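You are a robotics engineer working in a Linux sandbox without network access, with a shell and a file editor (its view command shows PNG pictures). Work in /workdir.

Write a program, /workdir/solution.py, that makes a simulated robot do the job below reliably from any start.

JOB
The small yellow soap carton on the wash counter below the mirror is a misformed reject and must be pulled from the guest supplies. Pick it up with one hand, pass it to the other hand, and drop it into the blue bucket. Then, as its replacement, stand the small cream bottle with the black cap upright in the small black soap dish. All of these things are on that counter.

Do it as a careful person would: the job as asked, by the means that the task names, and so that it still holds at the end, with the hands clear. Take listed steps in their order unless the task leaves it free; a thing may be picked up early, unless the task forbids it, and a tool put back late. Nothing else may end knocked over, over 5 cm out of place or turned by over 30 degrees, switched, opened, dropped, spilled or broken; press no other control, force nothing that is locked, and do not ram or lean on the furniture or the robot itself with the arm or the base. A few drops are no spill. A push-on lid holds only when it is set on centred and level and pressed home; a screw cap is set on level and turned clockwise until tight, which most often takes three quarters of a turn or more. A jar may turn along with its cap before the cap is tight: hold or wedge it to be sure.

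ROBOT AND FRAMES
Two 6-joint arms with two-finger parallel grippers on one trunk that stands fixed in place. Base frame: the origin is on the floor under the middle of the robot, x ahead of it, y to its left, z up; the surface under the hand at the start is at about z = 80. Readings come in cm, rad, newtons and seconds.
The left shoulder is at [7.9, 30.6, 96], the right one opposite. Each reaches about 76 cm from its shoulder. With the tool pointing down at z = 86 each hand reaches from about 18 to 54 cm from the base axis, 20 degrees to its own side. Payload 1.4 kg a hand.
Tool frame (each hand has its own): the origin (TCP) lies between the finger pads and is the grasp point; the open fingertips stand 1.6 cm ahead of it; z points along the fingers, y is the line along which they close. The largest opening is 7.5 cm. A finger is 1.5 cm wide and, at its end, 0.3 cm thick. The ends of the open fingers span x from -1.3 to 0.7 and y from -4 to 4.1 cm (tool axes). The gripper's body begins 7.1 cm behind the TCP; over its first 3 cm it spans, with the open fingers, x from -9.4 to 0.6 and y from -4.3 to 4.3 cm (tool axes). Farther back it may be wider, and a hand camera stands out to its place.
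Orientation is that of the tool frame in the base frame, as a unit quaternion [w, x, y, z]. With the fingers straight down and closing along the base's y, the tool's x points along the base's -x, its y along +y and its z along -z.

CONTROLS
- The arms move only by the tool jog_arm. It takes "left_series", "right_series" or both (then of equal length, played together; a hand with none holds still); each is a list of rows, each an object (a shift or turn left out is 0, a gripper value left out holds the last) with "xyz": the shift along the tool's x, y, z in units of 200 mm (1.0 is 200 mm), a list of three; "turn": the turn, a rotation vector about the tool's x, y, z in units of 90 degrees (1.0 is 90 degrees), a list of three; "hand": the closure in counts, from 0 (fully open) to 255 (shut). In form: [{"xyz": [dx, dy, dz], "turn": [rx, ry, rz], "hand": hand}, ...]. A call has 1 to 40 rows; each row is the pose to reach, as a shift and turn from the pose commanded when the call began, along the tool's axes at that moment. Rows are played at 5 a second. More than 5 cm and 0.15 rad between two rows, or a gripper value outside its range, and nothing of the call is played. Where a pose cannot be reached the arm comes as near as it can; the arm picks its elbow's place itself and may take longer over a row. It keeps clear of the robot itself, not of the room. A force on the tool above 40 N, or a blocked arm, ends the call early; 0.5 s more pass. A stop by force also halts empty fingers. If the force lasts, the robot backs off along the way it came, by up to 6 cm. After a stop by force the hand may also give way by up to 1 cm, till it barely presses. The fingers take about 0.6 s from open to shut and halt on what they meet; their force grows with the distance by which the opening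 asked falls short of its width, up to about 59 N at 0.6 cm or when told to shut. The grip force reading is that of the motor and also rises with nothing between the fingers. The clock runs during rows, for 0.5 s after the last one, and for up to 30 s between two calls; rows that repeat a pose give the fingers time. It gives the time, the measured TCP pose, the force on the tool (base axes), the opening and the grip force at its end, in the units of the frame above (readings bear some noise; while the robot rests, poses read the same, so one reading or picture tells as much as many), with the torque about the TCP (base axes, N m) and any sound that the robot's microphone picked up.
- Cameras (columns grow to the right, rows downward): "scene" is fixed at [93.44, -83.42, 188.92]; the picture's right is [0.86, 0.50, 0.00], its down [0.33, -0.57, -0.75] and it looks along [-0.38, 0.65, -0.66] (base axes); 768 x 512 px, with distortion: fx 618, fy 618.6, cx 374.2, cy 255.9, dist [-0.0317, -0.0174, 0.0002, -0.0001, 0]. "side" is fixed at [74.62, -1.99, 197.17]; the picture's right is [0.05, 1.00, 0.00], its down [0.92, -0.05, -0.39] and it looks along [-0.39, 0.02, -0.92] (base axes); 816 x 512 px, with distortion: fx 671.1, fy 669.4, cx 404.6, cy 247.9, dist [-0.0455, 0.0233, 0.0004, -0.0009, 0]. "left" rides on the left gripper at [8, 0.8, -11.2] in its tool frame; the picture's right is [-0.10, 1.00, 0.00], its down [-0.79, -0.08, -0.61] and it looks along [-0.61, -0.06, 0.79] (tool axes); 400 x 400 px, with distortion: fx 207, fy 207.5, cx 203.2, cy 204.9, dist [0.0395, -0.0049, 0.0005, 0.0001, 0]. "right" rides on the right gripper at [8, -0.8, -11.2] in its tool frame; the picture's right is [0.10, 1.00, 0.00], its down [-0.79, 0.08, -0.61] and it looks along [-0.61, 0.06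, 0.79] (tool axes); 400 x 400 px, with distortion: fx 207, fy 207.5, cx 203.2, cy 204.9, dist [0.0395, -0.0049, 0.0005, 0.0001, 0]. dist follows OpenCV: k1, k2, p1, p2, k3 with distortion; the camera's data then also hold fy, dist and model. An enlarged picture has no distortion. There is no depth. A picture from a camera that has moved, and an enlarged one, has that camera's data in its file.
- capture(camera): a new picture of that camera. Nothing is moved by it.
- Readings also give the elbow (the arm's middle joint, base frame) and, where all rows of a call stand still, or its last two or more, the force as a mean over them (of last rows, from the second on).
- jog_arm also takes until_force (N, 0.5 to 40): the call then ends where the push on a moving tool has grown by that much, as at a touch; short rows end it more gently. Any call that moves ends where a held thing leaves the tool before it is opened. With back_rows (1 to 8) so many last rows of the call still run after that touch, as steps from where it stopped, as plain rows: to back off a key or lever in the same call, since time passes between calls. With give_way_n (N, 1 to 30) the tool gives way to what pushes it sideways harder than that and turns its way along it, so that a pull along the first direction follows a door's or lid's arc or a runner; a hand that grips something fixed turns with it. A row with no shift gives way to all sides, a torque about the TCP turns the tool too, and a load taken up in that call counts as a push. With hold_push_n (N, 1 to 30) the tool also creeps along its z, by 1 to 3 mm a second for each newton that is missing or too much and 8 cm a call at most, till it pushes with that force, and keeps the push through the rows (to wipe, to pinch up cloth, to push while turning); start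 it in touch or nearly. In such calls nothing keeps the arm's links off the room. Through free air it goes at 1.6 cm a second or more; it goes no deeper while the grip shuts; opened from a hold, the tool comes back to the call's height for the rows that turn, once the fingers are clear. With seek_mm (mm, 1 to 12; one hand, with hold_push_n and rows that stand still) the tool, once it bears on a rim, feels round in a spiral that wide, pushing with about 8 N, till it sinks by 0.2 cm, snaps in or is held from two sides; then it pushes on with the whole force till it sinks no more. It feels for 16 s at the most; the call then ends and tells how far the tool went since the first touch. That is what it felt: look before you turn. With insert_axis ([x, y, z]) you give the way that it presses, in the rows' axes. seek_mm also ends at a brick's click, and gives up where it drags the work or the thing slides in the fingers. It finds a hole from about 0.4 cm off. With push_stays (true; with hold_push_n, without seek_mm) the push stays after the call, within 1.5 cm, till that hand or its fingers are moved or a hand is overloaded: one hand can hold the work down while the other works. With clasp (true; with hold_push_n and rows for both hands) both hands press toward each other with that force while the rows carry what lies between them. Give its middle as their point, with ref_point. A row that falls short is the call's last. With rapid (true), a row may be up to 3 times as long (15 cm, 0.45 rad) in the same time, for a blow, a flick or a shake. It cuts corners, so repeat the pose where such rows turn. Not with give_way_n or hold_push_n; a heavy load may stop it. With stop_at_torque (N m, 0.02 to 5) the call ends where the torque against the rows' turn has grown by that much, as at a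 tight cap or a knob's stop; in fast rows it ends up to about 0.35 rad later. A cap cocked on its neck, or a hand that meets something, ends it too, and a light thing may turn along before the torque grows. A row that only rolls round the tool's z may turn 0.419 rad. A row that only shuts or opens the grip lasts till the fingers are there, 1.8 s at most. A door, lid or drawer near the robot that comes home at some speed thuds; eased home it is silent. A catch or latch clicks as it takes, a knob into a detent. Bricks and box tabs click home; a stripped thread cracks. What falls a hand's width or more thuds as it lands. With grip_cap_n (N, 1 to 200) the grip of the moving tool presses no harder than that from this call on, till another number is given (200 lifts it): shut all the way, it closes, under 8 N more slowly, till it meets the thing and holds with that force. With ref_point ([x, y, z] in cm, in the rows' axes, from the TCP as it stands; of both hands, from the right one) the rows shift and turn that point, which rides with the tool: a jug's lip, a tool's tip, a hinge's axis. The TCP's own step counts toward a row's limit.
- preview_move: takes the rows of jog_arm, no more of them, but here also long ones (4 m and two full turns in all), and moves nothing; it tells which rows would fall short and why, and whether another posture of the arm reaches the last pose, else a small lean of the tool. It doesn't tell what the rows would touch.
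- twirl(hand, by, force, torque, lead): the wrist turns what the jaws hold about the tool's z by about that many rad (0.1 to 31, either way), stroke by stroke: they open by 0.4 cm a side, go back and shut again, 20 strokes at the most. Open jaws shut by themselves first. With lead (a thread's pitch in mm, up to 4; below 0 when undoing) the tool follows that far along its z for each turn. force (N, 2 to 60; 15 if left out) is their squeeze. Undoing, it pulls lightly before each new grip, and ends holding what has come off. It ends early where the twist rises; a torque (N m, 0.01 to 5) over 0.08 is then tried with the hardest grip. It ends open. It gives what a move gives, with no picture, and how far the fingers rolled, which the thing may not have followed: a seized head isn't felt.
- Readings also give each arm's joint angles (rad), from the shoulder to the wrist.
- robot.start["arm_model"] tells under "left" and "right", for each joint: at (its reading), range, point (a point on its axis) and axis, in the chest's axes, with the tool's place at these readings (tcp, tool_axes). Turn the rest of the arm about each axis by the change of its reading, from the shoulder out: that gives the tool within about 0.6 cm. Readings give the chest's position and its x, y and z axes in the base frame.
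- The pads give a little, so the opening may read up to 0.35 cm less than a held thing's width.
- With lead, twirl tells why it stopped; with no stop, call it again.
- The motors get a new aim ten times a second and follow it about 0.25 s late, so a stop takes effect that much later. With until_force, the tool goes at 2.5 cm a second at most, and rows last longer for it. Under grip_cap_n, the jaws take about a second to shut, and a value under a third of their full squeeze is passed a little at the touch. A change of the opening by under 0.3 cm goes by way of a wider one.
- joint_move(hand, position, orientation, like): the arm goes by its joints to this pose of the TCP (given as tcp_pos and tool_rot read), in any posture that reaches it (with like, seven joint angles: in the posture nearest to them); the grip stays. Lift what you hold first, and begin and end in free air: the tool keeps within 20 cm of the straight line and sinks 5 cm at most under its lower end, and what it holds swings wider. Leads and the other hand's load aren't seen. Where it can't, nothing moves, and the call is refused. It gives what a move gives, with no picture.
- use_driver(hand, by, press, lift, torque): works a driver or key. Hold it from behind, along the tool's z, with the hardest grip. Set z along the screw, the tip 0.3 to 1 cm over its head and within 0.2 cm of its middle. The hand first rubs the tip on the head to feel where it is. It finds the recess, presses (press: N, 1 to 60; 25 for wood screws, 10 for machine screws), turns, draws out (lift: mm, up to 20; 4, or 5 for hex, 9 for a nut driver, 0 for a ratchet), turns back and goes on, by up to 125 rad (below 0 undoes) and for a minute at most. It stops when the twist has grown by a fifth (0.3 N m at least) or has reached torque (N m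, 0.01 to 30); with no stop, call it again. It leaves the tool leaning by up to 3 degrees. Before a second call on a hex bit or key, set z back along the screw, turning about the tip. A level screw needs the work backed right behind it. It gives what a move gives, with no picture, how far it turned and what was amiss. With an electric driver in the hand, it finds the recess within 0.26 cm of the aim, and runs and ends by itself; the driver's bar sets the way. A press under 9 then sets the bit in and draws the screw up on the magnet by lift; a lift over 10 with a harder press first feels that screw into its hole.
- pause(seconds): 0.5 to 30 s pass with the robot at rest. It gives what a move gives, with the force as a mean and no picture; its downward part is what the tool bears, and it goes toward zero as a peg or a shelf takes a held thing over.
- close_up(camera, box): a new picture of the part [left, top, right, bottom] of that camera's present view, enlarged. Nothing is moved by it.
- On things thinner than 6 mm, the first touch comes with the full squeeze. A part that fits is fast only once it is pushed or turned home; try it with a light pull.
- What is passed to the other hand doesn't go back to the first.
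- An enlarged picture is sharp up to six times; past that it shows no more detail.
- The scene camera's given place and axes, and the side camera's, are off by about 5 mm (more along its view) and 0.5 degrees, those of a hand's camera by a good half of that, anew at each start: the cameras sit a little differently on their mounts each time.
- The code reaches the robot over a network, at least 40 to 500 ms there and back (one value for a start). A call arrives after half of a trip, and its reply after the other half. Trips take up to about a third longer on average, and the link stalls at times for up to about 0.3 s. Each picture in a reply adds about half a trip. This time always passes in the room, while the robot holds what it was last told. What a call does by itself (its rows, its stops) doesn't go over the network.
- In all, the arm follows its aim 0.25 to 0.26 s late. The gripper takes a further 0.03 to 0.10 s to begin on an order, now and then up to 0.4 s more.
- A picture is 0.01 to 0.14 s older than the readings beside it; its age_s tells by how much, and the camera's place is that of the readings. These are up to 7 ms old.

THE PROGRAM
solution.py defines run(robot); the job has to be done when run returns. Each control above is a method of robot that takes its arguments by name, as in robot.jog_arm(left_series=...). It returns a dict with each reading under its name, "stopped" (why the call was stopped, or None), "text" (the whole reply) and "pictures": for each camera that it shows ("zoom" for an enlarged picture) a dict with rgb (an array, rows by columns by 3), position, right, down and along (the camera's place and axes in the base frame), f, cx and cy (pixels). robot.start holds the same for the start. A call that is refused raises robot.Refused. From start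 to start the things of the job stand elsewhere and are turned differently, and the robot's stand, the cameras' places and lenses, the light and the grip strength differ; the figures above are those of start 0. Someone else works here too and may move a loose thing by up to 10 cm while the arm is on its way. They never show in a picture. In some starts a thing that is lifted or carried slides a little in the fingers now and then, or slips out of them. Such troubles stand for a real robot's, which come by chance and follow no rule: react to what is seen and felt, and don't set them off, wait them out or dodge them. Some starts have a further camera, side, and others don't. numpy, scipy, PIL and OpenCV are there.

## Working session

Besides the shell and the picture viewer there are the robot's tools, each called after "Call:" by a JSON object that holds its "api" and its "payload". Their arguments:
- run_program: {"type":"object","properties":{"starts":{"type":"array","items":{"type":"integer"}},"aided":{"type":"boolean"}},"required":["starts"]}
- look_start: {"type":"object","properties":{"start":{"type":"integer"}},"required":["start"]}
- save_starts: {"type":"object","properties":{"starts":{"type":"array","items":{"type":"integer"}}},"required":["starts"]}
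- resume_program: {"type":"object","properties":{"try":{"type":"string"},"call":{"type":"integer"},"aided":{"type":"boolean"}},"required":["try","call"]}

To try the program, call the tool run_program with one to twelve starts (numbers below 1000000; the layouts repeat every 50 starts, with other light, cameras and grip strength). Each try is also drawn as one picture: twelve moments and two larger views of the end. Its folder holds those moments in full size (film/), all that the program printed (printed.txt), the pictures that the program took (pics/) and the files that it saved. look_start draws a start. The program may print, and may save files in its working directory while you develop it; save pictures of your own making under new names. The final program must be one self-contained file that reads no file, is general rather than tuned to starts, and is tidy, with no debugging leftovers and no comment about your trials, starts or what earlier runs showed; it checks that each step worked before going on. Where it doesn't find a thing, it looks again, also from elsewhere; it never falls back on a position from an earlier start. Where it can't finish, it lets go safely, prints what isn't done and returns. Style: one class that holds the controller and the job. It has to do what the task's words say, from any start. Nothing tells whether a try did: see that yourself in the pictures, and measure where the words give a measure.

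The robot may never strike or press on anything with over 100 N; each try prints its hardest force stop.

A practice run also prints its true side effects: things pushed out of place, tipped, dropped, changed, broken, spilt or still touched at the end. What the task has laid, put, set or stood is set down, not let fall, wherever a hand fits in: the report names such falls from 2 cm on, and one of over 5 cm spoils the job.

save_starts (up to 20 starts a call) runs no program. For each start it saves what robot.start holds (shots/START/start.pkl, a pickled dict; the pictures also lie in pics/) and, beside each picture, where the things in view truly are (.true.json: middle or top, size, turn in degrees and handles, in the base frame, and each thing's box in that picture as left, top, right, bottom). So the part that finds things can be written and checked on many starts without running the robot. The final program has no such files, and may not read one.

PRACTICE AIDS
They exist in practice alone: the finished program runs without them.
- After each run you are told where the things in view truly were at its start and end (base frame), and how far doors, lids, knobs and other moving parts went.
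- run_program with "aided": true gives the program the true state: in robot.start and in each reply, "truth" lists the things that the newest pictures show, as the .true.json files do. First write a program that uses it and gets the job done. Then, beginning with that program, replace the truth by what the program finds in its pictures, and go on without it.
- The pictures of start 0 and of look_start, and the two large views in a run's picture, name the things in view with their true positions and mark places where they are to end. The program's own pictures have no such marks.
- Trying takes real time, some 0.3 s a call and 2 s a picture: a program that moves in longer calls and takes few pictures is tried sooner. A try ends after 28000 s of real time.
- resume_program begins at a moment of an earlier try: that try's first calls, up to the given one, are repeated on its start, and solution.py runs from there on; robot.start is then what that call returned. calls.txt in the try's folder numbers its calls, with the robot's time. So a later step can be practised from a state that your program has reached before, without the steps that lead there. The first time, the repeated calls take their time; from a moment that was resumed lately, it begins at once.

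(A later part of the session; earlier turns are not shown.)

```bash
cd /workdir && sed -n 700,1030p core.py
```

```text
    def room(self, side, q, gap=None, skip=()):
        """How much room an arm has at joint angles q, in cm; nearness to a joint's limit counts as want of room."""
        room = np.atleast_1d(slack(q))
        near = room > -3.0
        hand = self.hand(side, self.gap[side] if gap is None else gap, skip)
        middles, radii = self.arm(side, np.atleast_2d(q)[near], hand)
        gaps = [outside(np.abs(middles - TRUNK[0]) - TRUNK[1]), (WALLS - middles[..., :2]).min(-1)]
        gaps += [distance(middles, name, pose) for name, pose in self.things.items() if name not in skip]
        height = middles[..., 2] - radii - COUNTER + 1.8 * (radii < 0.6) * ("counter" in skip)
        least = np.minimum(np.min(gaps, 0) - radii, np.minimum(2.0 * height + 1.0, height + 2.0)).min(-1)
        other = OTHER[side]
        if other not in skip:
            rival = self.arm(other, self.joints(other, self.pose[other]), self.hand(other, self.gap[other]))
            least = np.minimum(least, between((middles, radii), rival) - DISCORD)
        room[near] = np.minimum(room[near], least)
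        return room.reshape(q.shape[:-1])

    def search(self, merit, low, high, count=3000):
        """The point of a box at which a merit is highest, and that merit."""
        low, high = np.array(low, float), np.array(high, float)
        x = self.rng.uniform(low, high, (count, len(low)))
        for i in range(6):
            top = x[np.argsort(-merit(x))[:25]]
            noise = self.rng.normal(size=(300, len(low))) * (high - low) * 0.08 * 0.7 ** i
            x = np.r_[top, np.clip(top.repeat(12, 0) + noise, low, high)]
        value = merit(x)
        return x[value.argmax()], value.max()

    def carton_grips(self):
        """Grips on the carton, near one end so that the other stays free, and how well each is liked.

        Fingers that shut on it askew turn it square; across its length they have little room for that.
        """
        p, R = self.things["carton"]
        up = vertical((p, R))
        level, skews = [k for k in range(3) if k != up], (-0.7, -0.55, -0.4, -0.2, 0.0, 0.2, 0.4, 0.55, 0.7)
        ahead, sign, skew, pitch = grid(level, (-1.0, 1.0), skews, np.radians(np.arange(10, 56, 5)))
        u = R.T[ahead] * sign[:, None]
        wide = CARTON[3 - up - ahead] > 5.0
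        heading = bearing(u) + np.where(wide, np.clip(0.5 * skew, -0.2, 0.2), skew)
        to_end = np.maximum(0.5 * CARTON[ahead] - 2.0, 0.0) * np.where(np.abs(skew) > ASKEW, 0.5, 1.0)
        behind = 0.25 * np.cos(pitch) + 0.9 * np.sin(pitch)
        height = np.maximum(1.6 * np.cos(pitch) + 0.6 * np.sin(pitch) + 0.2, CARTON[up] - 0.8) - CARTON[up] / 2
        places = p - to_end[:, None] * u - behind[:, None] * turn("z", heading)[..., 0] + height[:, None] * UP
        return (places, tool_frame(heading, pitch)), -0.8 * wide - 1.5 * np.abs(pitch - 0.6) - 7.0 * np.abs(skew)

    def bottle_grips(self):
        """Grips on the bottle's body, and how well each is liked; best for one that lies is to let it be stood up."""
        p, R = self.things["bottle"]
        if standing("bottle", (p, R)):
            heading, pitch = grid(np.radians(np.arange(-110, 111, 5)), np.radians(np.arange(25, 66, 2.5)))
            tools = p - 0.5 * UP - 0.2 * turn("z", heading)[..., 0], tool_frame(heading, pitch)
            return tools, -2.0 * np.abs(pitch - 0.75)
        pitches = np.radians(np.arange(-48, 49, 4))
        pitch, roll, skew, lean = grid(pitches, (0.0, np.pi), (-0.3, 0.0, 0.3), (-0.2, 0.0, 0.2))
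        Q = turn("z", bearing(-R[:, 2]) + skew) @ turn("x", lean) @ tool_frame(0.0, pitch, roll)
        height = 1.6 * np.cos(pitch) + 0.6 * np.abs(np.sin(pitch)) + 2.2 * np.abs(lean) - 1.3
        handy = np.exp(-np.square((pitch - np.where(roll, 0.56, 0.77)) / 0.12))
        liking = 2.5 * handy - 6.0 * np.abs(skew) - 12.0 * np.abs(lean)
        return (p + 0.3 * R[:, 2] + np.maximum(height, 0.0)[:, None] * UP, Q), liking

    def opening(self, name):
        """How wide a hand opens for a thing: fully, but for a bottle that lies."""
        return 5.4 if name == "bottle" and name in self.things and not standing(name, self.things[name]) else OPEN

    def grip_room(self, side, name, tool, way, skip=()):
        """The least room that a hand has on its way to a grip; its fingers may touch what the thing rests on."""
        if self.over_dish(name):
            skip = (*skip, "dish")
        joints = [self.joints(side, shifted(tool, k * way)) for k in (0.0, 0.5, 1.0)]
        return np.min([self.room(side, q, self.opening(name), (name, "counter", *skip)) for q in joints], 0)

    def over_dish(self, name):
        return {name, "dish"} <= set(self.things) and sideways(self.things[name], self.things["dish"]) < 6.5

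    def best_grip(self, side, name, skip=()):
        """The tool pose by which to take a thing from the counter, the way off it, and the room that it has."""
        tools, liking = self.carton_grips() if name == "carton" else self.bottle_grips()
        ways = way_off(tools, standing(name, self.things[name])) * np.ones((len(liking), 1))
        room = self.grip_room(side, name, tools, ways, skip)
        for R in self.poor_views:
            liking = liking - np.exp(-np.square(log(R.T @ tools[1]) / 0.2).sum(-1))
        i = (np.minimum(room, 3.7) + 3.0 * np.minimum(room, 1.0) + 0.1 * np.minimum(room, 6.0) + liking).argmax()
        return (tools[0][i], tools[1][i]), ways[i], room[i]

    def picker(self, name):
        """The hand that is meant to pick a thing up; once passed, the carton does not go back to the right."""
        return "left" if name == "carton" and self.passed else "right"

    def choose(self, name):
        """Which hand is to pick up which thing, so as to get at the one named.

        A bottle that stands in the way is moved first, and the left hand fetches what the right cannot get at.
        """
        side = self.picker(name)
        room = self.best_grip(side, name, HANDS)[2]
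        if room < 1.0:
            better = max(room + 0.5, 0.0)
            if self.best_grip(side, name, (*HANDS, "bottle"))[2] > better:
                return self.choose("bottle")
            if room < 0.0 < self.best_grip("left", name, HANDS)[2]:
                return "left", name
        return side, name

    def free_spot(self, side):
        """A pose in which to leave a held thing on the counter; a bottle stands, or else lies ready to be stood up."""
        name, grip = self.held[side]
        here = compose(self.pose[side], grip)[0]
        faces = np.r_[turn("x", np.arange(4) * np.pi / 2), turn("y", [np.pi / 2, -np.pi / 2])]
        half = CARTON / 2 if name == "carton" else np.array(DRUMS[name])
        needed = []   # the balls of the arm that has yet to pick up the carton
        if name == "bottle" and "carton" in self.things:
            picker = self.picker("carton")
            tool, way, _ = self.best_grip(picker, "carton", (*HANDS, "bottle"))
            needed = [self.arm(picker, self.joints(picker, shifted(tool, k * way)), hand_balls(OPEN)) for k in (0, 1)]

        def poses(x):
            R = turn("z", x[:, 2]) @ faces[x[:, 3].astype(int)]
            return np.c_[x[:, :2], COUNTER + np.abs(R[:, 2]) @ half], R

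        def merit(x):
            P, R = rest = poses(x)
            tool, stands = compose(rest, invert(grip)), standing(name, rest)
            above = slack(self.joints(side, shifted(tool, 3.0 * UP)))
            room = np.minimum(self.grip_room(side, name, tool, way_off(tool, stands)), above)
            if name == "bottle":
                again = slack(self.joints("right", (P + 6.5 * UP, tool_frame(bearing(-R[..., 2]), 0.77))))
                liking = np.where(stands, 5.0, 0.3 * np.minimum(again, 4.0) + 9.0 * R[:, 2, 2])
            else:
                liking = COUNTER - P[:, 2]
            space = np.min([distance(P, other, pose) for other, pose in self.things.items()], 0)
            value = np.minimum(room, 3.5) + 6.0 * np.minimum(room, 0.8)
            value += 0.3 * np.minimum(space, 15.0) + 2.0 * np.minimum(space, 5.0)
            for balls in needed:
                value += 0.5 * np.minimum(between((P[:, None], half[2:]), balls), 6.0)
            return value + liking - 0.05 * np.linalg.norm(P - here, axis=1)

        x, _ = self.search(merit, [self.edge + 8.0, -42.0, -np.pi, 0.0], [self.edge + 21.0, -2.0, np.pi, 5.99], 8000)
        P, R = poses(x[None])
        return P[0], R[0]

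    def takes(self, giver):
        """Grips in the carton's frame by which the other hand can take it across its thickness, and their merits."""
        flip, angle, x, y = grid((-0.5, 0.5), np.arange(24) / 12, np.linspace(-2.1, 2.1, 7), np.linspace(-1.2, 1.2, 5))
        P = np.c_[x, y, 0 * x]
        R = turn("z", np.pi * angle) @ turn("y", np.pi / 2) @ turn("z", np.pi * flip)
        p, Q = invert(self.held[giver][1])
        giving = np.r_[hand_balls(self.gap[giver]), hand_balls(OPEN)]
        taking = np.r_[hand_balls(TAKING_GAP), hand_balls(CARTON[2])]
        room = between((P[:, None] + taking[:, :3] @ back(R), taking[:, 3] - 0.06 * np.minimum(taking[:, 2], 0.0)),
                       (p + giving[:, :3] @ Q.T, giving[:, 3] - 0.06 * np.minimum(giving[:, 2], 0.0)))
        pad = np.array([[a, 0.0, z] for z, rear in ((1.5, -0.6), (0.3, -1.2), (-0.9, -1.6)) for a in (0.4, rear)])
        cover = ramp((CARTON / 2 - np.abs(P[:, None] + pad @ back(R)))[..., :2].min(-1), -0.3, 0.3).mean(-1)
        merit = 3.0 * np.minimum(room, 1.0) + 3.0 * cover
        keep = [i + merit[i:i + 35].argmax() for i in range(0, len(merit), 35)]
        keep = [i for i in keep if room[i] > min(0.5, room.max() - 0.1)]
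        return (P[keep], R[keep]), merit[keep] - merit.max()

    def meeting(self, giver):
        """Where the hands meet: the giver's pose, and the taker's grip in the carton's frame."""
        taker, grip = OTHER[giver], self.held[giver][1]
        takes, quality = self.takes(giver)

        def poses(x):
            R = tool_frame(x[:, 3], x[:, 4], x[:, 5])
            give = x[:, :3] - R @ grip[0], R
            k = x[:, 6].astype(int)
            return give, compose(compose(give, grip), (takes[0][k], takes[1][k])), k

        def merit(x):
            give, take, k = poses(x)
            arms = [(giver, give), (taker, take), (giver, shifted(give, -6.0 * give[1][..., 2])),
                    (taker, shifted(take, -TAKING_WAY * take[1][..., 2] - 1.5 * UP))]
            joints = [self.joints(side, pose) for side, pose in arms]
            room = np.min([slack(q) for q in joints], 0) - 2.5
            good = np.argsort(-room)[:400]
            room -= 20.0
            rooms = [self.room(side, q[good], skip=HANDS) for (side, _), q in zip(arms, joints)]
            limbs = [self.arm(side, q[good], hand_balls(0.0)[-12:]) for (side, _), q in zip(arms[:2], joints)]
            room[good] = np.min(rooms + [between(*limbs), room[good] + 20.0], 0)
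            value = np.minimum(room, 4.5) + quality[k] - np.abs(x[:, :3] - MEETING) @ [0.2, 0.14, 0.2]
            for name in ("bottle", "dish"):
                if name in self.things:
                    value -= 0.25 * np.maximum(10.0 - np.linalg.norm(x[:, :2] - self.things[name][0][:2], axis=1), 0.0)
            return value

        low, high = [47.0, -24.0, 86.0, -0.3, 0.3, -2.0, 0.0], [60.0, 8.0, 124.0, 2.2, 2.0, 2.0, len(quality) - 0.01]
        x, value = self.search(merit, low, high, 40000)
        give, _, k = poses(x[None])
        if value < -6.0:
            raise RuntimeError("the hands cannot meet")
        return (give[0][0], give[1][0]), (takes[0][k[0]], takes[1][k[0]])

    def over_bucket(self, side):
        """A pose in which a hand holds its thing low over the middle of the bucket."""
        def poses(x):
            R = tool_frame(x[:, 3], x[:, 4], x[:, 5])
            return self.things["bucket"][0] + x[:, :3] - R @ self.held[side][1][0], R

        def merit(x):
            tool = poses(x)
            value = np.minimum(self.room(side, self.joints(side, tool), OPEN), 5.5)
            return value - 0.3 * np.hypot(x[:, 0], x[:, 1]) - 0.1 * x[:, 2] - 3.0 * np.abs(tool[1][:, 2, 1])

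        x, _ = self.search(merit, [-4.0, -4.0, 15.0, -1.2, 0.3, -0.5], [4.0, 4.0, 28.0, 0.6, 1.4, 0.5], 1000)
        P, R = poses(x[None])
        return P[0], R[0]

    # ---- moving ----

    def jog(self, side, rows, **options):
        """One call of the arm; checks that it ran to its end and that nothing held was lost."""
        try:
            reply = self.robot.jog_arm(**{side + "_series": rows}, **options)
        except self.robot.Refused as refusal:
            raise RuntimeError(f"the {side} arm refused to move: {refusal}") from refusal
        self.read(reply)
        if reply["stopped"]:
            self.drag[side] = np.zeros(6)
            self.read(self.robot.pause(seconds=1.5))
        for hand, (name, _) in list(self.held.items()):
            if self.gap[hand] < self.width[hand] - 0.45:
                self.way_out[hand] = self.pose[hand][0] + way_off(self.pose[hand], name == "bottle")
                self.lose(hand)
                raise RuntimeError(f"the {name} slipped out of the {hand} hand")
        if reply["stopped"]:
            raise RuntimeError(f"the {side} arm was stopped: {reply['stopped']}")

    def lose(self, side):
        """Note that a thing has left a hand; unless the other hand holds it, it is somewhere below."""
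        name, grip = self.held.pop(side)
        if OTHER[side] not in self.held:
            self.things[name] = np.r_[compose(self.pose[side], grip)[0][:2], rests(name, UPRIGHT)[0]], np.eye(3)
            self.lost.add(name)

    def carried(self, side):
        """The pose of the thing in a hand."""
        return compose(self.pose[side], self.held[side][1])

    def follow(self, side, path, pace):
        """Run an arm along a path of joint angles, at most so many cm a row, leading each joint by its friction."""
        for count in range(6, 300):
            Q = path(eased(count))
            (P, R), _ = forward(self.shoulder(side), Q)
            steps = np.linalg.norm(np.diff(P, axis=0), axis=1), 27.0 * np.linalg.norm(log(back(R[:-1]) @ R[1:]), axis=1)
            if np.max(steps) < pace:
                break
        else:
            raise RuntimeError(f"the {side} arm has no smooth way")
        lead = [self.drag[side]]
        for step in np.diff(Q, axis=0):
            lead.append(np.clip(lead[-1] + 4.0 * step, -PLAY, PLAY))
        self.drag[side] = lead[-1]
        Q = Q + lead
        (P, R), _ = forward(self.shoulder(side), np.r_[Q, Q[-1:]])
        for i in range(0, len(P) - 1, 40):
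            shifts = (P[i + 1:i + 41] - P[i]) @ R[i] / 20.0
            turns = log(R[i].T @ R[i + 1:i + 41]) / (np.pi / 2)
            self.jog(side, [{"xyz": s.tolist(), "turn": t.tolist()} for s, t in zip(shifts, turns)])

    def move(self, side, target):
        """Move slowly in a straight line."""
        self.follow(side, lambda t: inverse(self.shoulder(side), line(self.pose[side], target, t), nearest=True), 0.9)

    def settle(self, side, target):
        """Move in a straight line, then make up for what the joints' friction has left."""
        for _ in range(3):
            way, angle = apart(self.pose[side], target)
            if way < 0.25 and angle < 0.03:
                break
            self.move(side, target)

    def travel(self, side, target, upright=False):
        """Go to a pose on a curve that keeps clear of everything; upright keeps a held thing so, and low."""
        p, R = self.pose[side]
        if max(apart((p, R), target) * np.array([1.0, 20.0])) < 1.5:
            return
        start, end = self.joints(side, (p, R)), self.joints(side, target)
        margin, skip = (4.0, ["dish"]) if upright else (6.0, [])

        def curve(t, bend):
            bulge = np.c_[3 * t * (1 - t) ** 2, 3 * t * t * (1 - t)] @ bend
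            if upright:
                return self.joints(side, shifted(line((p, R), target, t), bulge[..., :3] * [12, 12, 0]))
            return start + t[:, None] * (end - start) + bulge

        t = np.linspace(0.0, 1.0, 24)
        mean, spread = np.zeros((2, 6)), np.full((2, 6), 0.6)
        least = min(self.room(side, np.array([start, end]), skip=skip).min() - 0.7, 2.0)
        for i in range(24):
            bends = mean + spread * self.rng.normal(size=(80, 2, 6))
            bends[0] = mean
            Q = curve(t, bends)
            room = self.room(side, Q, skip=skip)
            cost = np.linalg.norm(np.diff(Q, axis=1), axis=-1).sum(-1)
            cost += np.square(np.maximum(margin - room, 0.0)).mean(-1)
            cost += 3.0 * np.maximum(least + 0.5 - room.min(-1), 0.0)
            order = np.argsort(cost)
            if i >= 7 and room[order[0]].min() > least:
                break
            mean, spread = bends[order[:10]].mean(0), 1.25 * bends[order[:10]].std(0)
        else:
            raise RuntimeError(f"the {side} arm has no free way")
        self.follow(side, lambda t: curve(t, bends[order[0]]), 1.4 if upright else 2.1 if side in self.held else 3.0)
        short = apart(self.pose[side], target)[0]
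        if short > 3.5:
            raise RuntimeError(f"the {side} arm was held up on its way")
        if short > 0.6:
            self.move(side, target)

    def close_in(self, side, name, seen, grip, way, stages):
        """Bring a hand along a way to a grip in a thing's frame, looking at each stage; returns the thing's pose.

        An empty hand leans a little about the line of its jaws where that spares the arm a full stretch.
        """
        leans = np.linspace(-0.06, 0.06, 7) * (side not in self.held)

        def goal():
            p, R = shifted(compose(seen, grip), stage * way)
            R = R @ turn("y", leans)
            return p, R[(np.minimum(slack(self.joints(side, (p, R))), 1.5) - 8.0 * np.abs(leans)).argmax()]

        self.way_out[side] = compose(seen, grip)[0] + way
        for stage in stages:
            for _ in range(3):
                self.settle(side, goal())
                old, (score, seen) = seen, self.track(side, self.picture(side), name, seen)
                if score < SURE[name] - 0.03 or apart(old, seen)[0] > 2.0:
                    self.miss(side, name)
                shift, angle = apart(self.pose[side], goal())
                if shift < 0.45 and angle < 0.08:
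```

```bash
cd /workdir && sed -n 1030,1330p core.py; cat dev.py; cat mk.sh
```

```text
                if shift < 0.45 and angle < 0.08:
                    break
        if shift > 0.8:
            raise RuntimeError(f"the {side} hand did not get to its place")
        return seen

    def withdraw(self, side):
        """Back off from close work, drawing in toward the shoulder where the arm would else be overstretched."""
        if side in self.way_out:
            p, R = self.way_out.pop(side), self.pose[side][1]
            P = p + np.arange(8.0)[:, None] * turn("z", bearing(self.shoulder(side) - p))[:, 0]
            self.move(side, (P[np.minimum(slack(self.joints(side, (P, R[None].repeat(8, 0)))), 0.5).argmax()], R))

    def park(self, side):
        position, heading, pitch = PARK[side]
        self.withdraw(side)
        self.travel(side, (np.array(position), tool_frame(heading, pitch)))

    def open(self, side, gap=OPEN):
        self.held.pop(side, None)
        if abs(self.gap[side] - gap) > 0.2:
            self.jog(side, [{"hand": round(255 * (1.0 - gap / OPEN))}] * 2)

    def grasp(self, side, name, pose, width):
        """Shut a hand on a thing seen at a pose and check that it holds it; returns whether squarely by that width."""
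        p, R = compose(invert(self.pose[side]), pose)
        skew = 0.0
        if not standing(name, pose):   # the fingers turn it square to themselves
            across = R @ (R[1] * (CARTON == width if name == "carton" else [1, 1, 0]))
            axis = np.cross(across / np.linalg.norm(across), [0.0, 1.0, 0.0])
            skew = np.arcsin(min(np.linalg.norm(axis), 1.0))
            R = exp(axis / np.sinc(skew / np.pi)) @ R
        self.jog(side, [{"hand": 255}] * 4, grip_cap_n=GRIP_FORCE)
        if not width - 0.6 < self.gap[side] < width + max(0.4, 3.5 * skew):
            raise RuntimeError(f"the {side} hand shut to {self.gap[side]:.1f} cm on the {name}")
        self.held[side] = name, (p * [1, 0, 1], R)
        self.width[side] = self.gap[side]
        self.things.pop(name, None)
        self.lost.discard(name)
        return skew < ASKEW and self.gap[side] < width + 0.3

    def release(self, side, tool, rest):
        """Lower a hand to a pose at which what it holds rests on something, let go and back off."""
        name = self.held[side][0]
        self.move(side, shifted(tool, -0.5 * UP))
        self.things[name] = rest
        self.way_out[side] = self.pose[side][0] + way_off(tool, standing(name, rest))
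        self.open(side)
        self.withdraw(side)

    # ---- the job ----

    def prepare(self):
        earlier = {side: self.picture(side) for side in HANDS}
        self.park("right")
        self.calibrate("right", earlier["right"])
        self.edge = np.mean([counter_edge(self.view(camera, self.picture(camera), "bucket")) for camera in self.fixed])
        self.require("bucket")
        self.park("left")
        self.calibrate("left", earlier["left"])
        self.ready = True

    def stand_off(self, side, pose):
        """A pose drawn back along the fingers till it has room for the arm's readings to be off."""
        steps = np.arange(0.0, 10.0, 1.5)
        P = pose[0] - steps[:, None] * pose[1][:, 2]
        room = self.room(side, self.joints(side, (P, pose[1][None].repeat(len(P), 0))))
        i = (np.minimum(room, 4.5) - 0.1 * steps).argmax()
        return (P[i], pose[1]), room[i]

    def hover(self, wanted):
        """Bring a hand before a thing, or before what is in its way; returns both, the thing's pose, grip and way."""
        for looks in range(5):
            side, name = self.choose(wanted)
            planned = self.things[name]
            self.park(OTHER[side])
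            self.open(side, self.opening(name))
            tool, way, room = self.best_grip(side, name)
            place, room_there = (shifted(tool, way), room) if looks else self.stand_off(side, shifted(tool, way))
            if room_there < 0.0:
                self.lost.add(name)
                raise RuntimeError(f"the {side} hand cannot get at the {name}")
            self.travel(side, place)
            self.survey([other for other in self.things if other != name])
            seen = self.sight(side, name)
            offset = self.things[name][0] - planned[0]
            if sideways(self.things[name], planned) > 4.5:   # then it is the thing that has moved
                offset = offset * UP
            self.align(HANDS if side == "right" else [side], offset)
            self.things[name] = shifted(self.things[name], -offset)
            grip = compose(invert(planned), tool)
            tool = compose(self.things[name], grip)
            shift, angle = apart(self.pose[side], shifted(tool, way))
            if shift < 2.5 and angle < 0.2 and self.grip_room(side, name, tool, way) > np.clip(room - 0.5, 0.0, 1.5):
                return side, name, shifted(seen, -offset), grip, way
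        self.lost.add(name)
        raise RuntimeError(f"the {side} hand is not sure where the {name} is")

    def pick(self, wanted):
        """Pick a thing up from the counter, or first what is in its way."""
        side, name, seen, grip, way = self.hover(wanted)
        if self.discarded and side == "right" and self.in_dish():
            return
        rest = self.things[name]
        lying = name == "bottle" and not standing(name, rest)
        seen = self.close_in(side, name, seen, grip, way, (1.0,) if lying else (0.45, 0.0))
        if lying:
            self.settle(side, compose(seen, grip))
        self.lost.add(name)   # until it is held: fingers that miss may push it
        if name == "carton":
            square = self.grasp(side, name, seen, CARTON[np.abs(grip[1][:, 1]).argmax()])
        else:
            square = self.grasp(side, name, (seen[0], rest[1]), 2 * DRUMS[name][0])
        self.way_out[side] = self.pose[side][0] + (4.0 if standing(name, rest) else 6.0) * UP
        self.withdraw(side)
        gripped = self.held[side][1]
        self.inspect(side)
        slide, swing = apart(gripped, self.held[side][1])
        if name == "carton" and not square and swing < 0.4:
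            self.set_down(side)
        elif slide > 1.2 or swing > 0.4:
            lowest = [thing_balls(name, pose)[:, 2].min() for pose in (seen, self.carried(side))]
            self.release(side, shifted(self.pose[side], (lowest[0] - lowest[1]) * UP), rest)
            raise RuntimeError(f"the {name} slid in the fingers")

    def set_down(self, side):
        """Leave a held thing on a free spot of the counter."""
        name, grip = self.held[side]
        rest = self.free_spot(side)
        upright = standing(name, rest) and standing(name, compose(self.pose[side], grip))
        self.travel(side, shifted(compose(rest, invert(grip)), 3.0 * UP), upright)
        self.inspect(side)
        self.release(side, compose(rest, invert(self.held[side][1])), rest)

    def hand_over(self):
        """Pass the carton from the right hand to the left."""
        self.park("left")
        give, take = self.meeting("right")
        self.travel("right", give)
        self.inspect("right")
        self.open("left", TAKING_GAP)
        tool = compose(self.carried("right"), take)
        way = -TAKING_WAY * tool[1][:, 2]
        self.travel("left", shifted(tool, way))
        seen = self.offered("left", self.picture("left"))
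        offset = seen[0] - self.carried("right")[0]
        self.align(["left"], offset)
        seen = self.close_in("left", "carton", shifted(seen, -offset), take, way, (1.0, 0.4, 0.0))
        self.grasp("left", "carton", seen, CARTON[2])
        del self.way_out["left"]
        self.way_out["right"] = self.pose["right"][0] - 6.0 * self.pose["right"][1][:, 2]
        self.passed = True
        self.open("right")

    def drop(self):
        """Let the carton fall into the bucket from the left hand."""
        self.park("right")
        self.inspect("left")
        self.require("bucket")
        for _ in range(3):
            self.travel("left", self.over_bucket("left"))
            self.survey(["bucket"])
            if sideways(self.carried("left"), self.things["bucket"]) < 6.5:
                break
        else:
            raise RuntimeError("the left hand did not get over the bucket")
        self.jog("left", [{}])
        self.heard = ""
        self.lose("left")
        self.open("left")
        self.park("left")
        if "thud" not in self.heard or "carton" in self.survey():
            raise RuntimeError("the carton may have missed the bucket")
        del self.things["carton"]
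        self.discarded = True

    def carry_to_dish(self):
        """Carry the bottle low until the dish is in full view; returns the dish as seen, and the bottle's seat."""
        seat = (DISH_FLOOR - DRUMS["dish"][2] + DRUMS["bottle"][2]) * UP
        spins = turn("z", np.arange(72) * np.pi / 36)
        height = np.clip((self.carried("right")[0] - self.things["dish"][0] - seat)[2], 3.5, 5.0) * UP
        for _ in range(6):
            planned = self.things["dish"]
            P, R = tools = compose((planned[0] + seat, spins), invert(self.held["right"][1]))
            away = way_off(tools, True)
            offset = (self.carried("right")[0] - planned[0]) * [1, 1, 0]
            far = np.linalg.norm(offset) > 12.0   # then stop short of the rim, in case the bottle slides on the way
            stop = P + height + (9.0 * offset / np.linalg.norm(offset) if far else away * [0.5, 0.5, 0.0])
            joints = [self.joints("right", (places, R)) for places in (stop, P + height, P, P + away)]
            room = np.min([self.room("right", q, OPEN, ("dish", "bottle", "counter")) for q in joints], 0)
            i = (np.minimum(room, 5.0) - np.linalg.norm(log(self.pose["right"][1].T @ R), axis=1)).argmax()
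            if room[i] < 0.3:
                self.set_down("right")
                raise RuntimeError("the right hand cannot get at the dish with this grip")
            self.travel("right", (stop[i], R[i]), upright=True)
            self.inspect("right")
            if far:
                self.survey(["dish"])
                continue
            seen = self.sight("right", "dish", 10.0)
            if apart(planned, seen)[0] < 3.5:
                return seen, (seat, spins[i])
        raise RuntimeError("the dish is not where it was")

    def stand_bottle(self):
        """Set the held bottle down in the dish, and check that it stands there."""
        dish, seated = self.carry_to_dish()

        def tool():
            return compose((compose(dish, seated)[0], seated[1]), invert(self.held["right"][1]))

        dish = self.close_in("right", "dish", dish, compose(invert(dish), tool()), 3.0 * UP, (0.45,))
        self.inspect("right")
        self.release("right", tool(), compose(self.things["dish"], seated))
        if not self.in_dish():
            raise RuntimeError("the bottle does not stand in the dish")

    def in_dish(self):
        """Whether the right hand's camera shows the bottle standing in the dish; that ends the job."""
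        if self.over_dish("bottle"):
            bottle, dish = self.sight("right", "bottle"), self.sight("right", "dish")
            beyond, beside, _ = np.abs((bottle[0] - dish[0]) @ turn("z", bearing(self.pose["right"][1][:, 2])))
            self.placed = standing("bottle", bottle) and beyond < 4.2 and beside < 2.2
        return self.placed

    def step(self):
        """Do the next part of the job."""
        if not self.ready:
            self.prepare()
        elif self.held:
            side, (name, grip) = next(iter(self.held.items()))
            capped = max(grip[1][[0, 2], 2]) < -0.3   # the bottle's cap is up when the hand leans as it should
            if name == "carton" and side == "right":
                self.hand_over()
            elif name == "carton" and self.passed:
                self.drop()
            elif side == "right" and self.discarded and capped and ("dish" not in self.lost or self.survey(["dish"])):
                self.stand_bottle()
            else:
                self.set_down(side)
        elif self.discarded:
            if "dish" in self.lost or "dish" not in self.things:
                self.require("dish")
            self.require("bottle")
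            self.pick("bottle")
        elif self.find("carton"):
            self.pick("carton")
        elif self.passed and distance(self.things["carton"][0] + 25.0 * UP, "bucket", self.things["bucket"]) < 0.0:
            del self.things["carton"]
            self.discarded = True
        else:
            raise LookupError("the carton is nowhere to be seen")

    def recover(self):
        """Free the hands from close work."""
        for side in list(self.way_out):
            if side not in self.held:
                self.open(side, TAKING_GAP if self.held and side == "left" else OPEN)
            self.withdraw(side)

    def finish(self):
        """Leave nothing in the hands, take them clear, and tell what is not done."""
        for side in ("right", "left", "right", "left"):
            try:
                self.recover()
                if side in self.held:
                    self.set_down(side)
                self.park(side)
            except RuntimeError as trouble:
                print("While clearing up:", trouble)
        for done, what in ((self.passed, "pass the carton to the other hand"),
                           (self.discarded, "drop the carton into the bucket"),
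                           (self.placed, "stand the bottle in the soap dish")):
            if not done:
                print("Not done:", what)

    def run(self):
        setbacks = 0
        for _ in range(30):
            try:
                self.recover()
                self.step()
            except RuntimeError as trouble:
                print("Setback:", trouble)
                setbacks += 1
            except LookupError as trouble:
                print("Giving up:", trouble)
                break
            if self.placed or setbacks > 11:
                break
        self.finish()


def run(robot):
    Job(robot).run()


# ---------------- development tail ----------------
import pickle, time, traceback
np.set_printoptions(precision=2, suppress=True, linewidth=200)
NAMES = {'carton': 'soap box', 'bottle': 'shower gel bottle', 'dish': 'soap dish', 'bucket': 'bucket'}
OPTS = dict()


class Dev(Job):
    def __init__(s, robot):
        s.last = robot.start; s.t = 0; s.pics = []; s.fits = []; s.truth = None; s.fmax = 0
        super().__init__(robot)
        if OPTS.get('noside') and 'side' in s.fixed: s.fixed.remove('side')
        jog = robot.jog_arm
        def spy(**k):
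            r = jog(**k); s.t = r['time_s']; s.last = r
            extra = {a: b for a, b in r.items() if not any(a.endswith(e) for e in ('_pos', '_rot', '_force', '_moment', '_width', 'angles', '_elbow', 'pictures', 'text', 'time_s', 'position', 'axes', 'truth', 'z of', 'mean force', 'so far')) and b}
            F = max(np.linalg.norm(r[h + '_wrist_force']) for h in HANDS); s.fmax = max(s.fmax, F)
            if F > 13: s.say('  FORCE', r['left_wrist_force'], r['right_wrist_force'])
            if extra: s.say('  reply', extra.get('stopped'), extra.get('heard'), r['left_gripper_width'], r['right_gripper_width'])
            return r
        close = robot.close_up
        def spy2(**k):
            r = close(**k); s.truth = r.get('truth'); return r
        class R: pass
        s.robot = R(); s.robot.jog_arm = spy; s.robot.close_up = spy2; s.robot.Refused = robot.Refused; s.robot.start = robot.start
        s.robot.pause = robot.pause

    def say(s, *a): s.lines.append(f'{s.t:6.1f} ' + ' '.join(str(x) for x in a))
    lines = []

    def picture(s, camera):
        p = super().picture(camera)
        s.pics.append(dict(cam=camera, pic=p, t=s.t, pose=dict(s.pose), gap=dict(s.gap), held=dict(s.held), things=dict(s.things), mount=dict(s.mount), tone=dict(s.tone), lost=set(s.lost), edge=s.edge, astray=dict(s.astray), truth=s.truth))
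        p['index'] = len(s.pics) - 1
        return p

    def view(s, camera, picture, sought, *a):
        v = super().view(camera, picture, sought, *a); v['index'] = picture['index']; return v

    def note(s, view, name, r, how):
        if r[1] is None: s.say(f'  {how} #{view["index"]} {view["camera"]} {name} none'); return
        s.fits.append(dict(index=view['index'], name=name, score=r[0], pose=r[1], how=how, lens={k: v for k, v in view.items() if k != 'planes'}))
        T = [t for t in s.pics[view['index']]['truth'] or [] if t['name'] == NAMES.get(name) and 'centre' in t]
        err = r[2][0] - T[0]['centre'] if T else ''
        s.say(f'  {how} #{view["index"]} {view["camera"]} {name} {r[0]:.2f}', r[2][0], 'err', err, 'swing', np.degrees(log(r[1][1] @ r[2][1].T)).round(1))

    depth = 0
    def detect(s, view, name, *a):
        s.depth += 1; r = super().detect(view, name, *a); s.depth -= 1; s.note(view, name, r[0] if r else (0, None, None), 'detect'); return r

    def fit(s, view, name, *a, **k):
        r = super().fit(view, name, *a, **k)
        if not s.depth: s.note(view, name, r, 'fit')
        return r

    def move(s, side, target, *a, **k):
        import sys
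        if sys._getframe(1).f_code.co_name == 'travel': s.say('  short %.1f' % apart(s.pose[side], target)[0])
        try: super().move(side, target, *a, **k)
        finally: s.say('  move', side, 'at', s.pose[side][0], 'off', s.pose[side][0] - target[0], '%.1f' % np.degrees(apart(s.pose[side], target)[1]), 'F', np.array(s.last[side + '_wrist_force']))


def topple(s):
    """Practice only: skip the carton, and let go of the bottle while it leans, so that it falls."""
    s.prepare(); s.passed = s.discarded = True; s.survey(); s.require('bottle')
    while 'right' not in s.held:
        try: s.recover(); s.require('bottle'); s.pick('bottle')
        except RuntimeError: pass
    rng = np.random.default_rng(int(s.things['dish'][0][0] * 100))
    g = s.held['right'][1]
    for k in range(999):
        u = rng.uniform(0.1, 0.6); P = (1 - u) * s.pose['right'][0] + u * s.things['dish'][0]; P[2] = 85.0; P[0] = np.clip(P[0], 52, 57)
        if OPTS['topple'] == 2: P = s.things['dish'][0] + np.r_[rng.uniform(-3, 3, 2), 5.2]
        elif np.linalg.norm((P - s.things['carton'][0])[:2]) < 12 and k < 500: continue
        R = exp(0.5 * turn('z', rng.uniform(0, 6.3))[:, 0]) @ turn('z', rng.uniform(0, 6.3))
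        tool = compose((P, R), invert(g))
        if s.room('right', s.joints('right', tool), OPEN, ('bottle', 'counter')) > 2: break
    try:
        s.travel('right', shifted(tool, 2.5 * UP), True); s.move('right', tool)
        s.jog('right', [{'hand': 0}] * 4)
    except RuntimeError: pass
    s.held = {}; s.lost.add('bottle'); s.things['bottle'] = P, np.eye(3)
    s.way_out['right'] = s.pose['right'][0] + way_off(s.pose['right'], True); s.say('TOPPLED')


def skewtest(s):
    """Practice only: shut the jaws on the carton askew and see what it does."""
    s.prepare(); s.survey()
    yaw = lambda: [(t['centre'], t['yaw'], t['tilt']) for t in s.truth if t['name'] == 'soap box']
    for wide, skew in ((0, 0.4), (0, 0.55), (1, 0.22), (0, 0.7)):
        def grips():
            p, R = s.things['carton']
            sign, k, pitch = grid((-1.0, 1.0), (-skew, skew), (0.8,))
            u = R.T[wide] * sign[:, None]
            behind = np.maximum(0.5 * CARTON[wide] - 2.0, 0.0) + 0.25 * np.cos(pitch) + 0.9 * np.sin(pitch)
            height = 1.6 * np.cos(pitch) + 0.6 * np.sin(pitch) + 0.2 - 0.85
            back_ = turn('z', bearing(u) + k)[..., 0]
            near = np.maximum(0.5 * CARTON[wide] - 2.0, 0.0) * 0.5
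            return (p - near * u - (behind - 2 * near)[:, None] * back_ + height[:, None] * UP, tool_frame(bearing(u) + k, pitch)), 0 * k
        s.carton_grips = grips
        try:
            s.recover(); s.lost.add('carton'); s.require('carton')
            for _ in range(2):
                planned = s.things['carton']; tool, way, room = s.best_grip('right', 'carton')
                if room < 0: raise RuntimeError('no room')
                s.travel('right', shifted(tool, way)); seen = s.sight('right', 'carton')
            grip = compose(invert(planned), tool)
            seen = s.close_in('right', 'carton', seen, grip, way, (0.45, 0.0))
            before = yaw(); s.jog('right', [{'hand': 255}] * 4, grip_cap_n=GRIP_FORCE); s.picture('right')
            print(wide, skew, 'heading %.0f' % np.degrees(bearing(s.pose['right'][1][:, 2])), before, 'gap', s.gap['right'], yaw())
            low = s.pose['right']; s.move('right', shifted(low, 3 * UP)); s.picture('right'); print('   lifted', s.gap['right'], yaw())
            s.move('right', low); s.open('right'); s.withdraw('right')
        except RuntimeError as e: print(wide, skew, e)


def wrap(name):
    def f(s, *a, **k):
        if name != 'recover': s.say(name, *[x if isinstance(x, (str, float)) else (x[0], 'z', x[1][:, 2]) if isinstance(x, tuple) and len(x) == 2 and hasattr(x[1], 'shape') else '' for x in a])
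        try: r = getattr(Job, name)(s, *a, **k)
        except RuntimeError as e:
            if not hasattr(e, 'said'): e.said = 1; s.say('!!', e)
            raise
        if name in ('grasp', 'open'): s.say('  gap', s.gap)
        if name == 'inspect':
            T = [t for t in s.truth or [] if t['name'] == NAMES[s.held[a[0]][0]] and 'centre' in t]
            s.say('  grip', s.held[a[0]][1][0], np.degrees(log(s.held[a[0]][1][1])).round(0), 'true', (T[0]['centre'] - s.pose[a[0]][0]) @ s.pose[a[0]][1] if T else '', 'tilt', T[0]['tilt'] if T else '')
        if name == 'align': s.say('  astray', s.astray)
        if name == 'calibrate': s.say('  mount', s.mount[a[0]])
        return r
    setattr(Dev, name, f)
for n in 'align find pick set_down release hand_over drop stand_bottle travel grasp open inspect calibrate close_in recover'.split(): wrap(n)


def run(robot):
    j = Dev(robot)
    try:
        if OPTS.get('topple'): topple(j)
        if OPTS.get('skew'): skewtest(j)
        else: j.run()
    except Exception: print(traceback.format_exc()[-600:])
    finally:
        open('trace.txt', 'w').write('\n'.join(j.lines) + '\n')
        for p in j.pics: p['pic'] = dict(p['pic'], rgb=cv2.imencode('.png', p['pic']['rgb'])[1])
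        pickle.dump(dict(pics=j.pics, fits=j.fits), open('log.pkl', 'wb'))
        print('END', j.t, 'passed', j.passed, 'discarded', j.discarded, 'placed', j.placed, 'pics', len(j.pics), 'F %.0f' % j.fmax)
#!/bin/bash
# ./mk.sh dev [opts] | final
if [ "$1" = final ]; then cp core.py solution.py; else cat core.py dev.py | sed "s/^OPTS = dict()/OPTS = dict($2)/" > solution.py; fi
python -c "import solution"
```

```bash
cd /workdir && ls; ls -d */ | head -50; cat t_drop.py
```

```text
ben_b.py
cal_b.py
core.py
core_v1.py
core_v2.py
core_v3.py
core_v4.py
core_v5.py
core_v6.py
core_v6a.py
core_v7.py
core_v7a.py
dev.py
e1.py
e2.py
e3.py
e4.py
e5.py
ed.py
exp1.py
exp2.py
exp3.py
feas.py
feas2.py
geo.py
kin.py
lay.py
m1.py
map_l.py
mc_c.py
mk.sh
mock.py
mock2.py
mont.py
off.py
ov.py
pics
rep.py
runs
shots
show.py
solution.py
start0
summ.py
t_35.py
t_a.py
t_b.py
t_bias.py
t_clear.py
t_det.py
t_drop.py
t_edge.py
t_err.py
t_fix2.py
t_fix3.py
t_fixed.py
t_fp.py
t_hand.py
t_ins.py
t_loc.py
t_m2.py
t_marg.py
t_mk.py
t_mv.py
t_plan.py
t_room.py
t_s20.py
t_sight.py
t_sl.py
t_sl2.py
t_survey.py
t_tilt.py
t_tilt2.py
t_trk.py
t_y.py
t_y2.py
t_y3.py
t_y4.py
t_y5.py
tr.sh
tv.py
tv2.py
tv3.py
v
vis.py
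pics/
runs/
shots/
start0/
v/
import pickle,glob,numpy as np,re
out=[]
for f in sorted(glob.glob('runs/*/log.pkl')):
    if int(f[5:8])<11: continue
    L=pickle.load(open(f,'rb'));best=None
    for p in L['pics']:
        h=p['held'].get('left')
        if h and h[0]=='carton' and 'bucket' in p['things']:
            P,R=p['pose']['left'];c=P+R@h[1][0]
            if np.linalg.norm((c-p['things']['bucket'][0])[:2])<8:
                T={t['name']:t for t in p['truth'] or [] if 'centre' in t}
                best=(c[2].round(1),f[5:-8],(c-p['things']['bucket'][0])[:2].round(1).tolist(),R[:,2].round(2).tolist(),T.get('soap box',{}).get('centre'),T.get('soap box',{}).get('tilt'),T.get('bucket',{}).get('centre'))
    if best: out.append(best)
out.sort(key=lambda o:o[0])
print(len(out),[o[0] for o in out])
for o in out[:3]+out[-8:]+[o for o in out if '032_start30' in o[1]]: print(*o)
```

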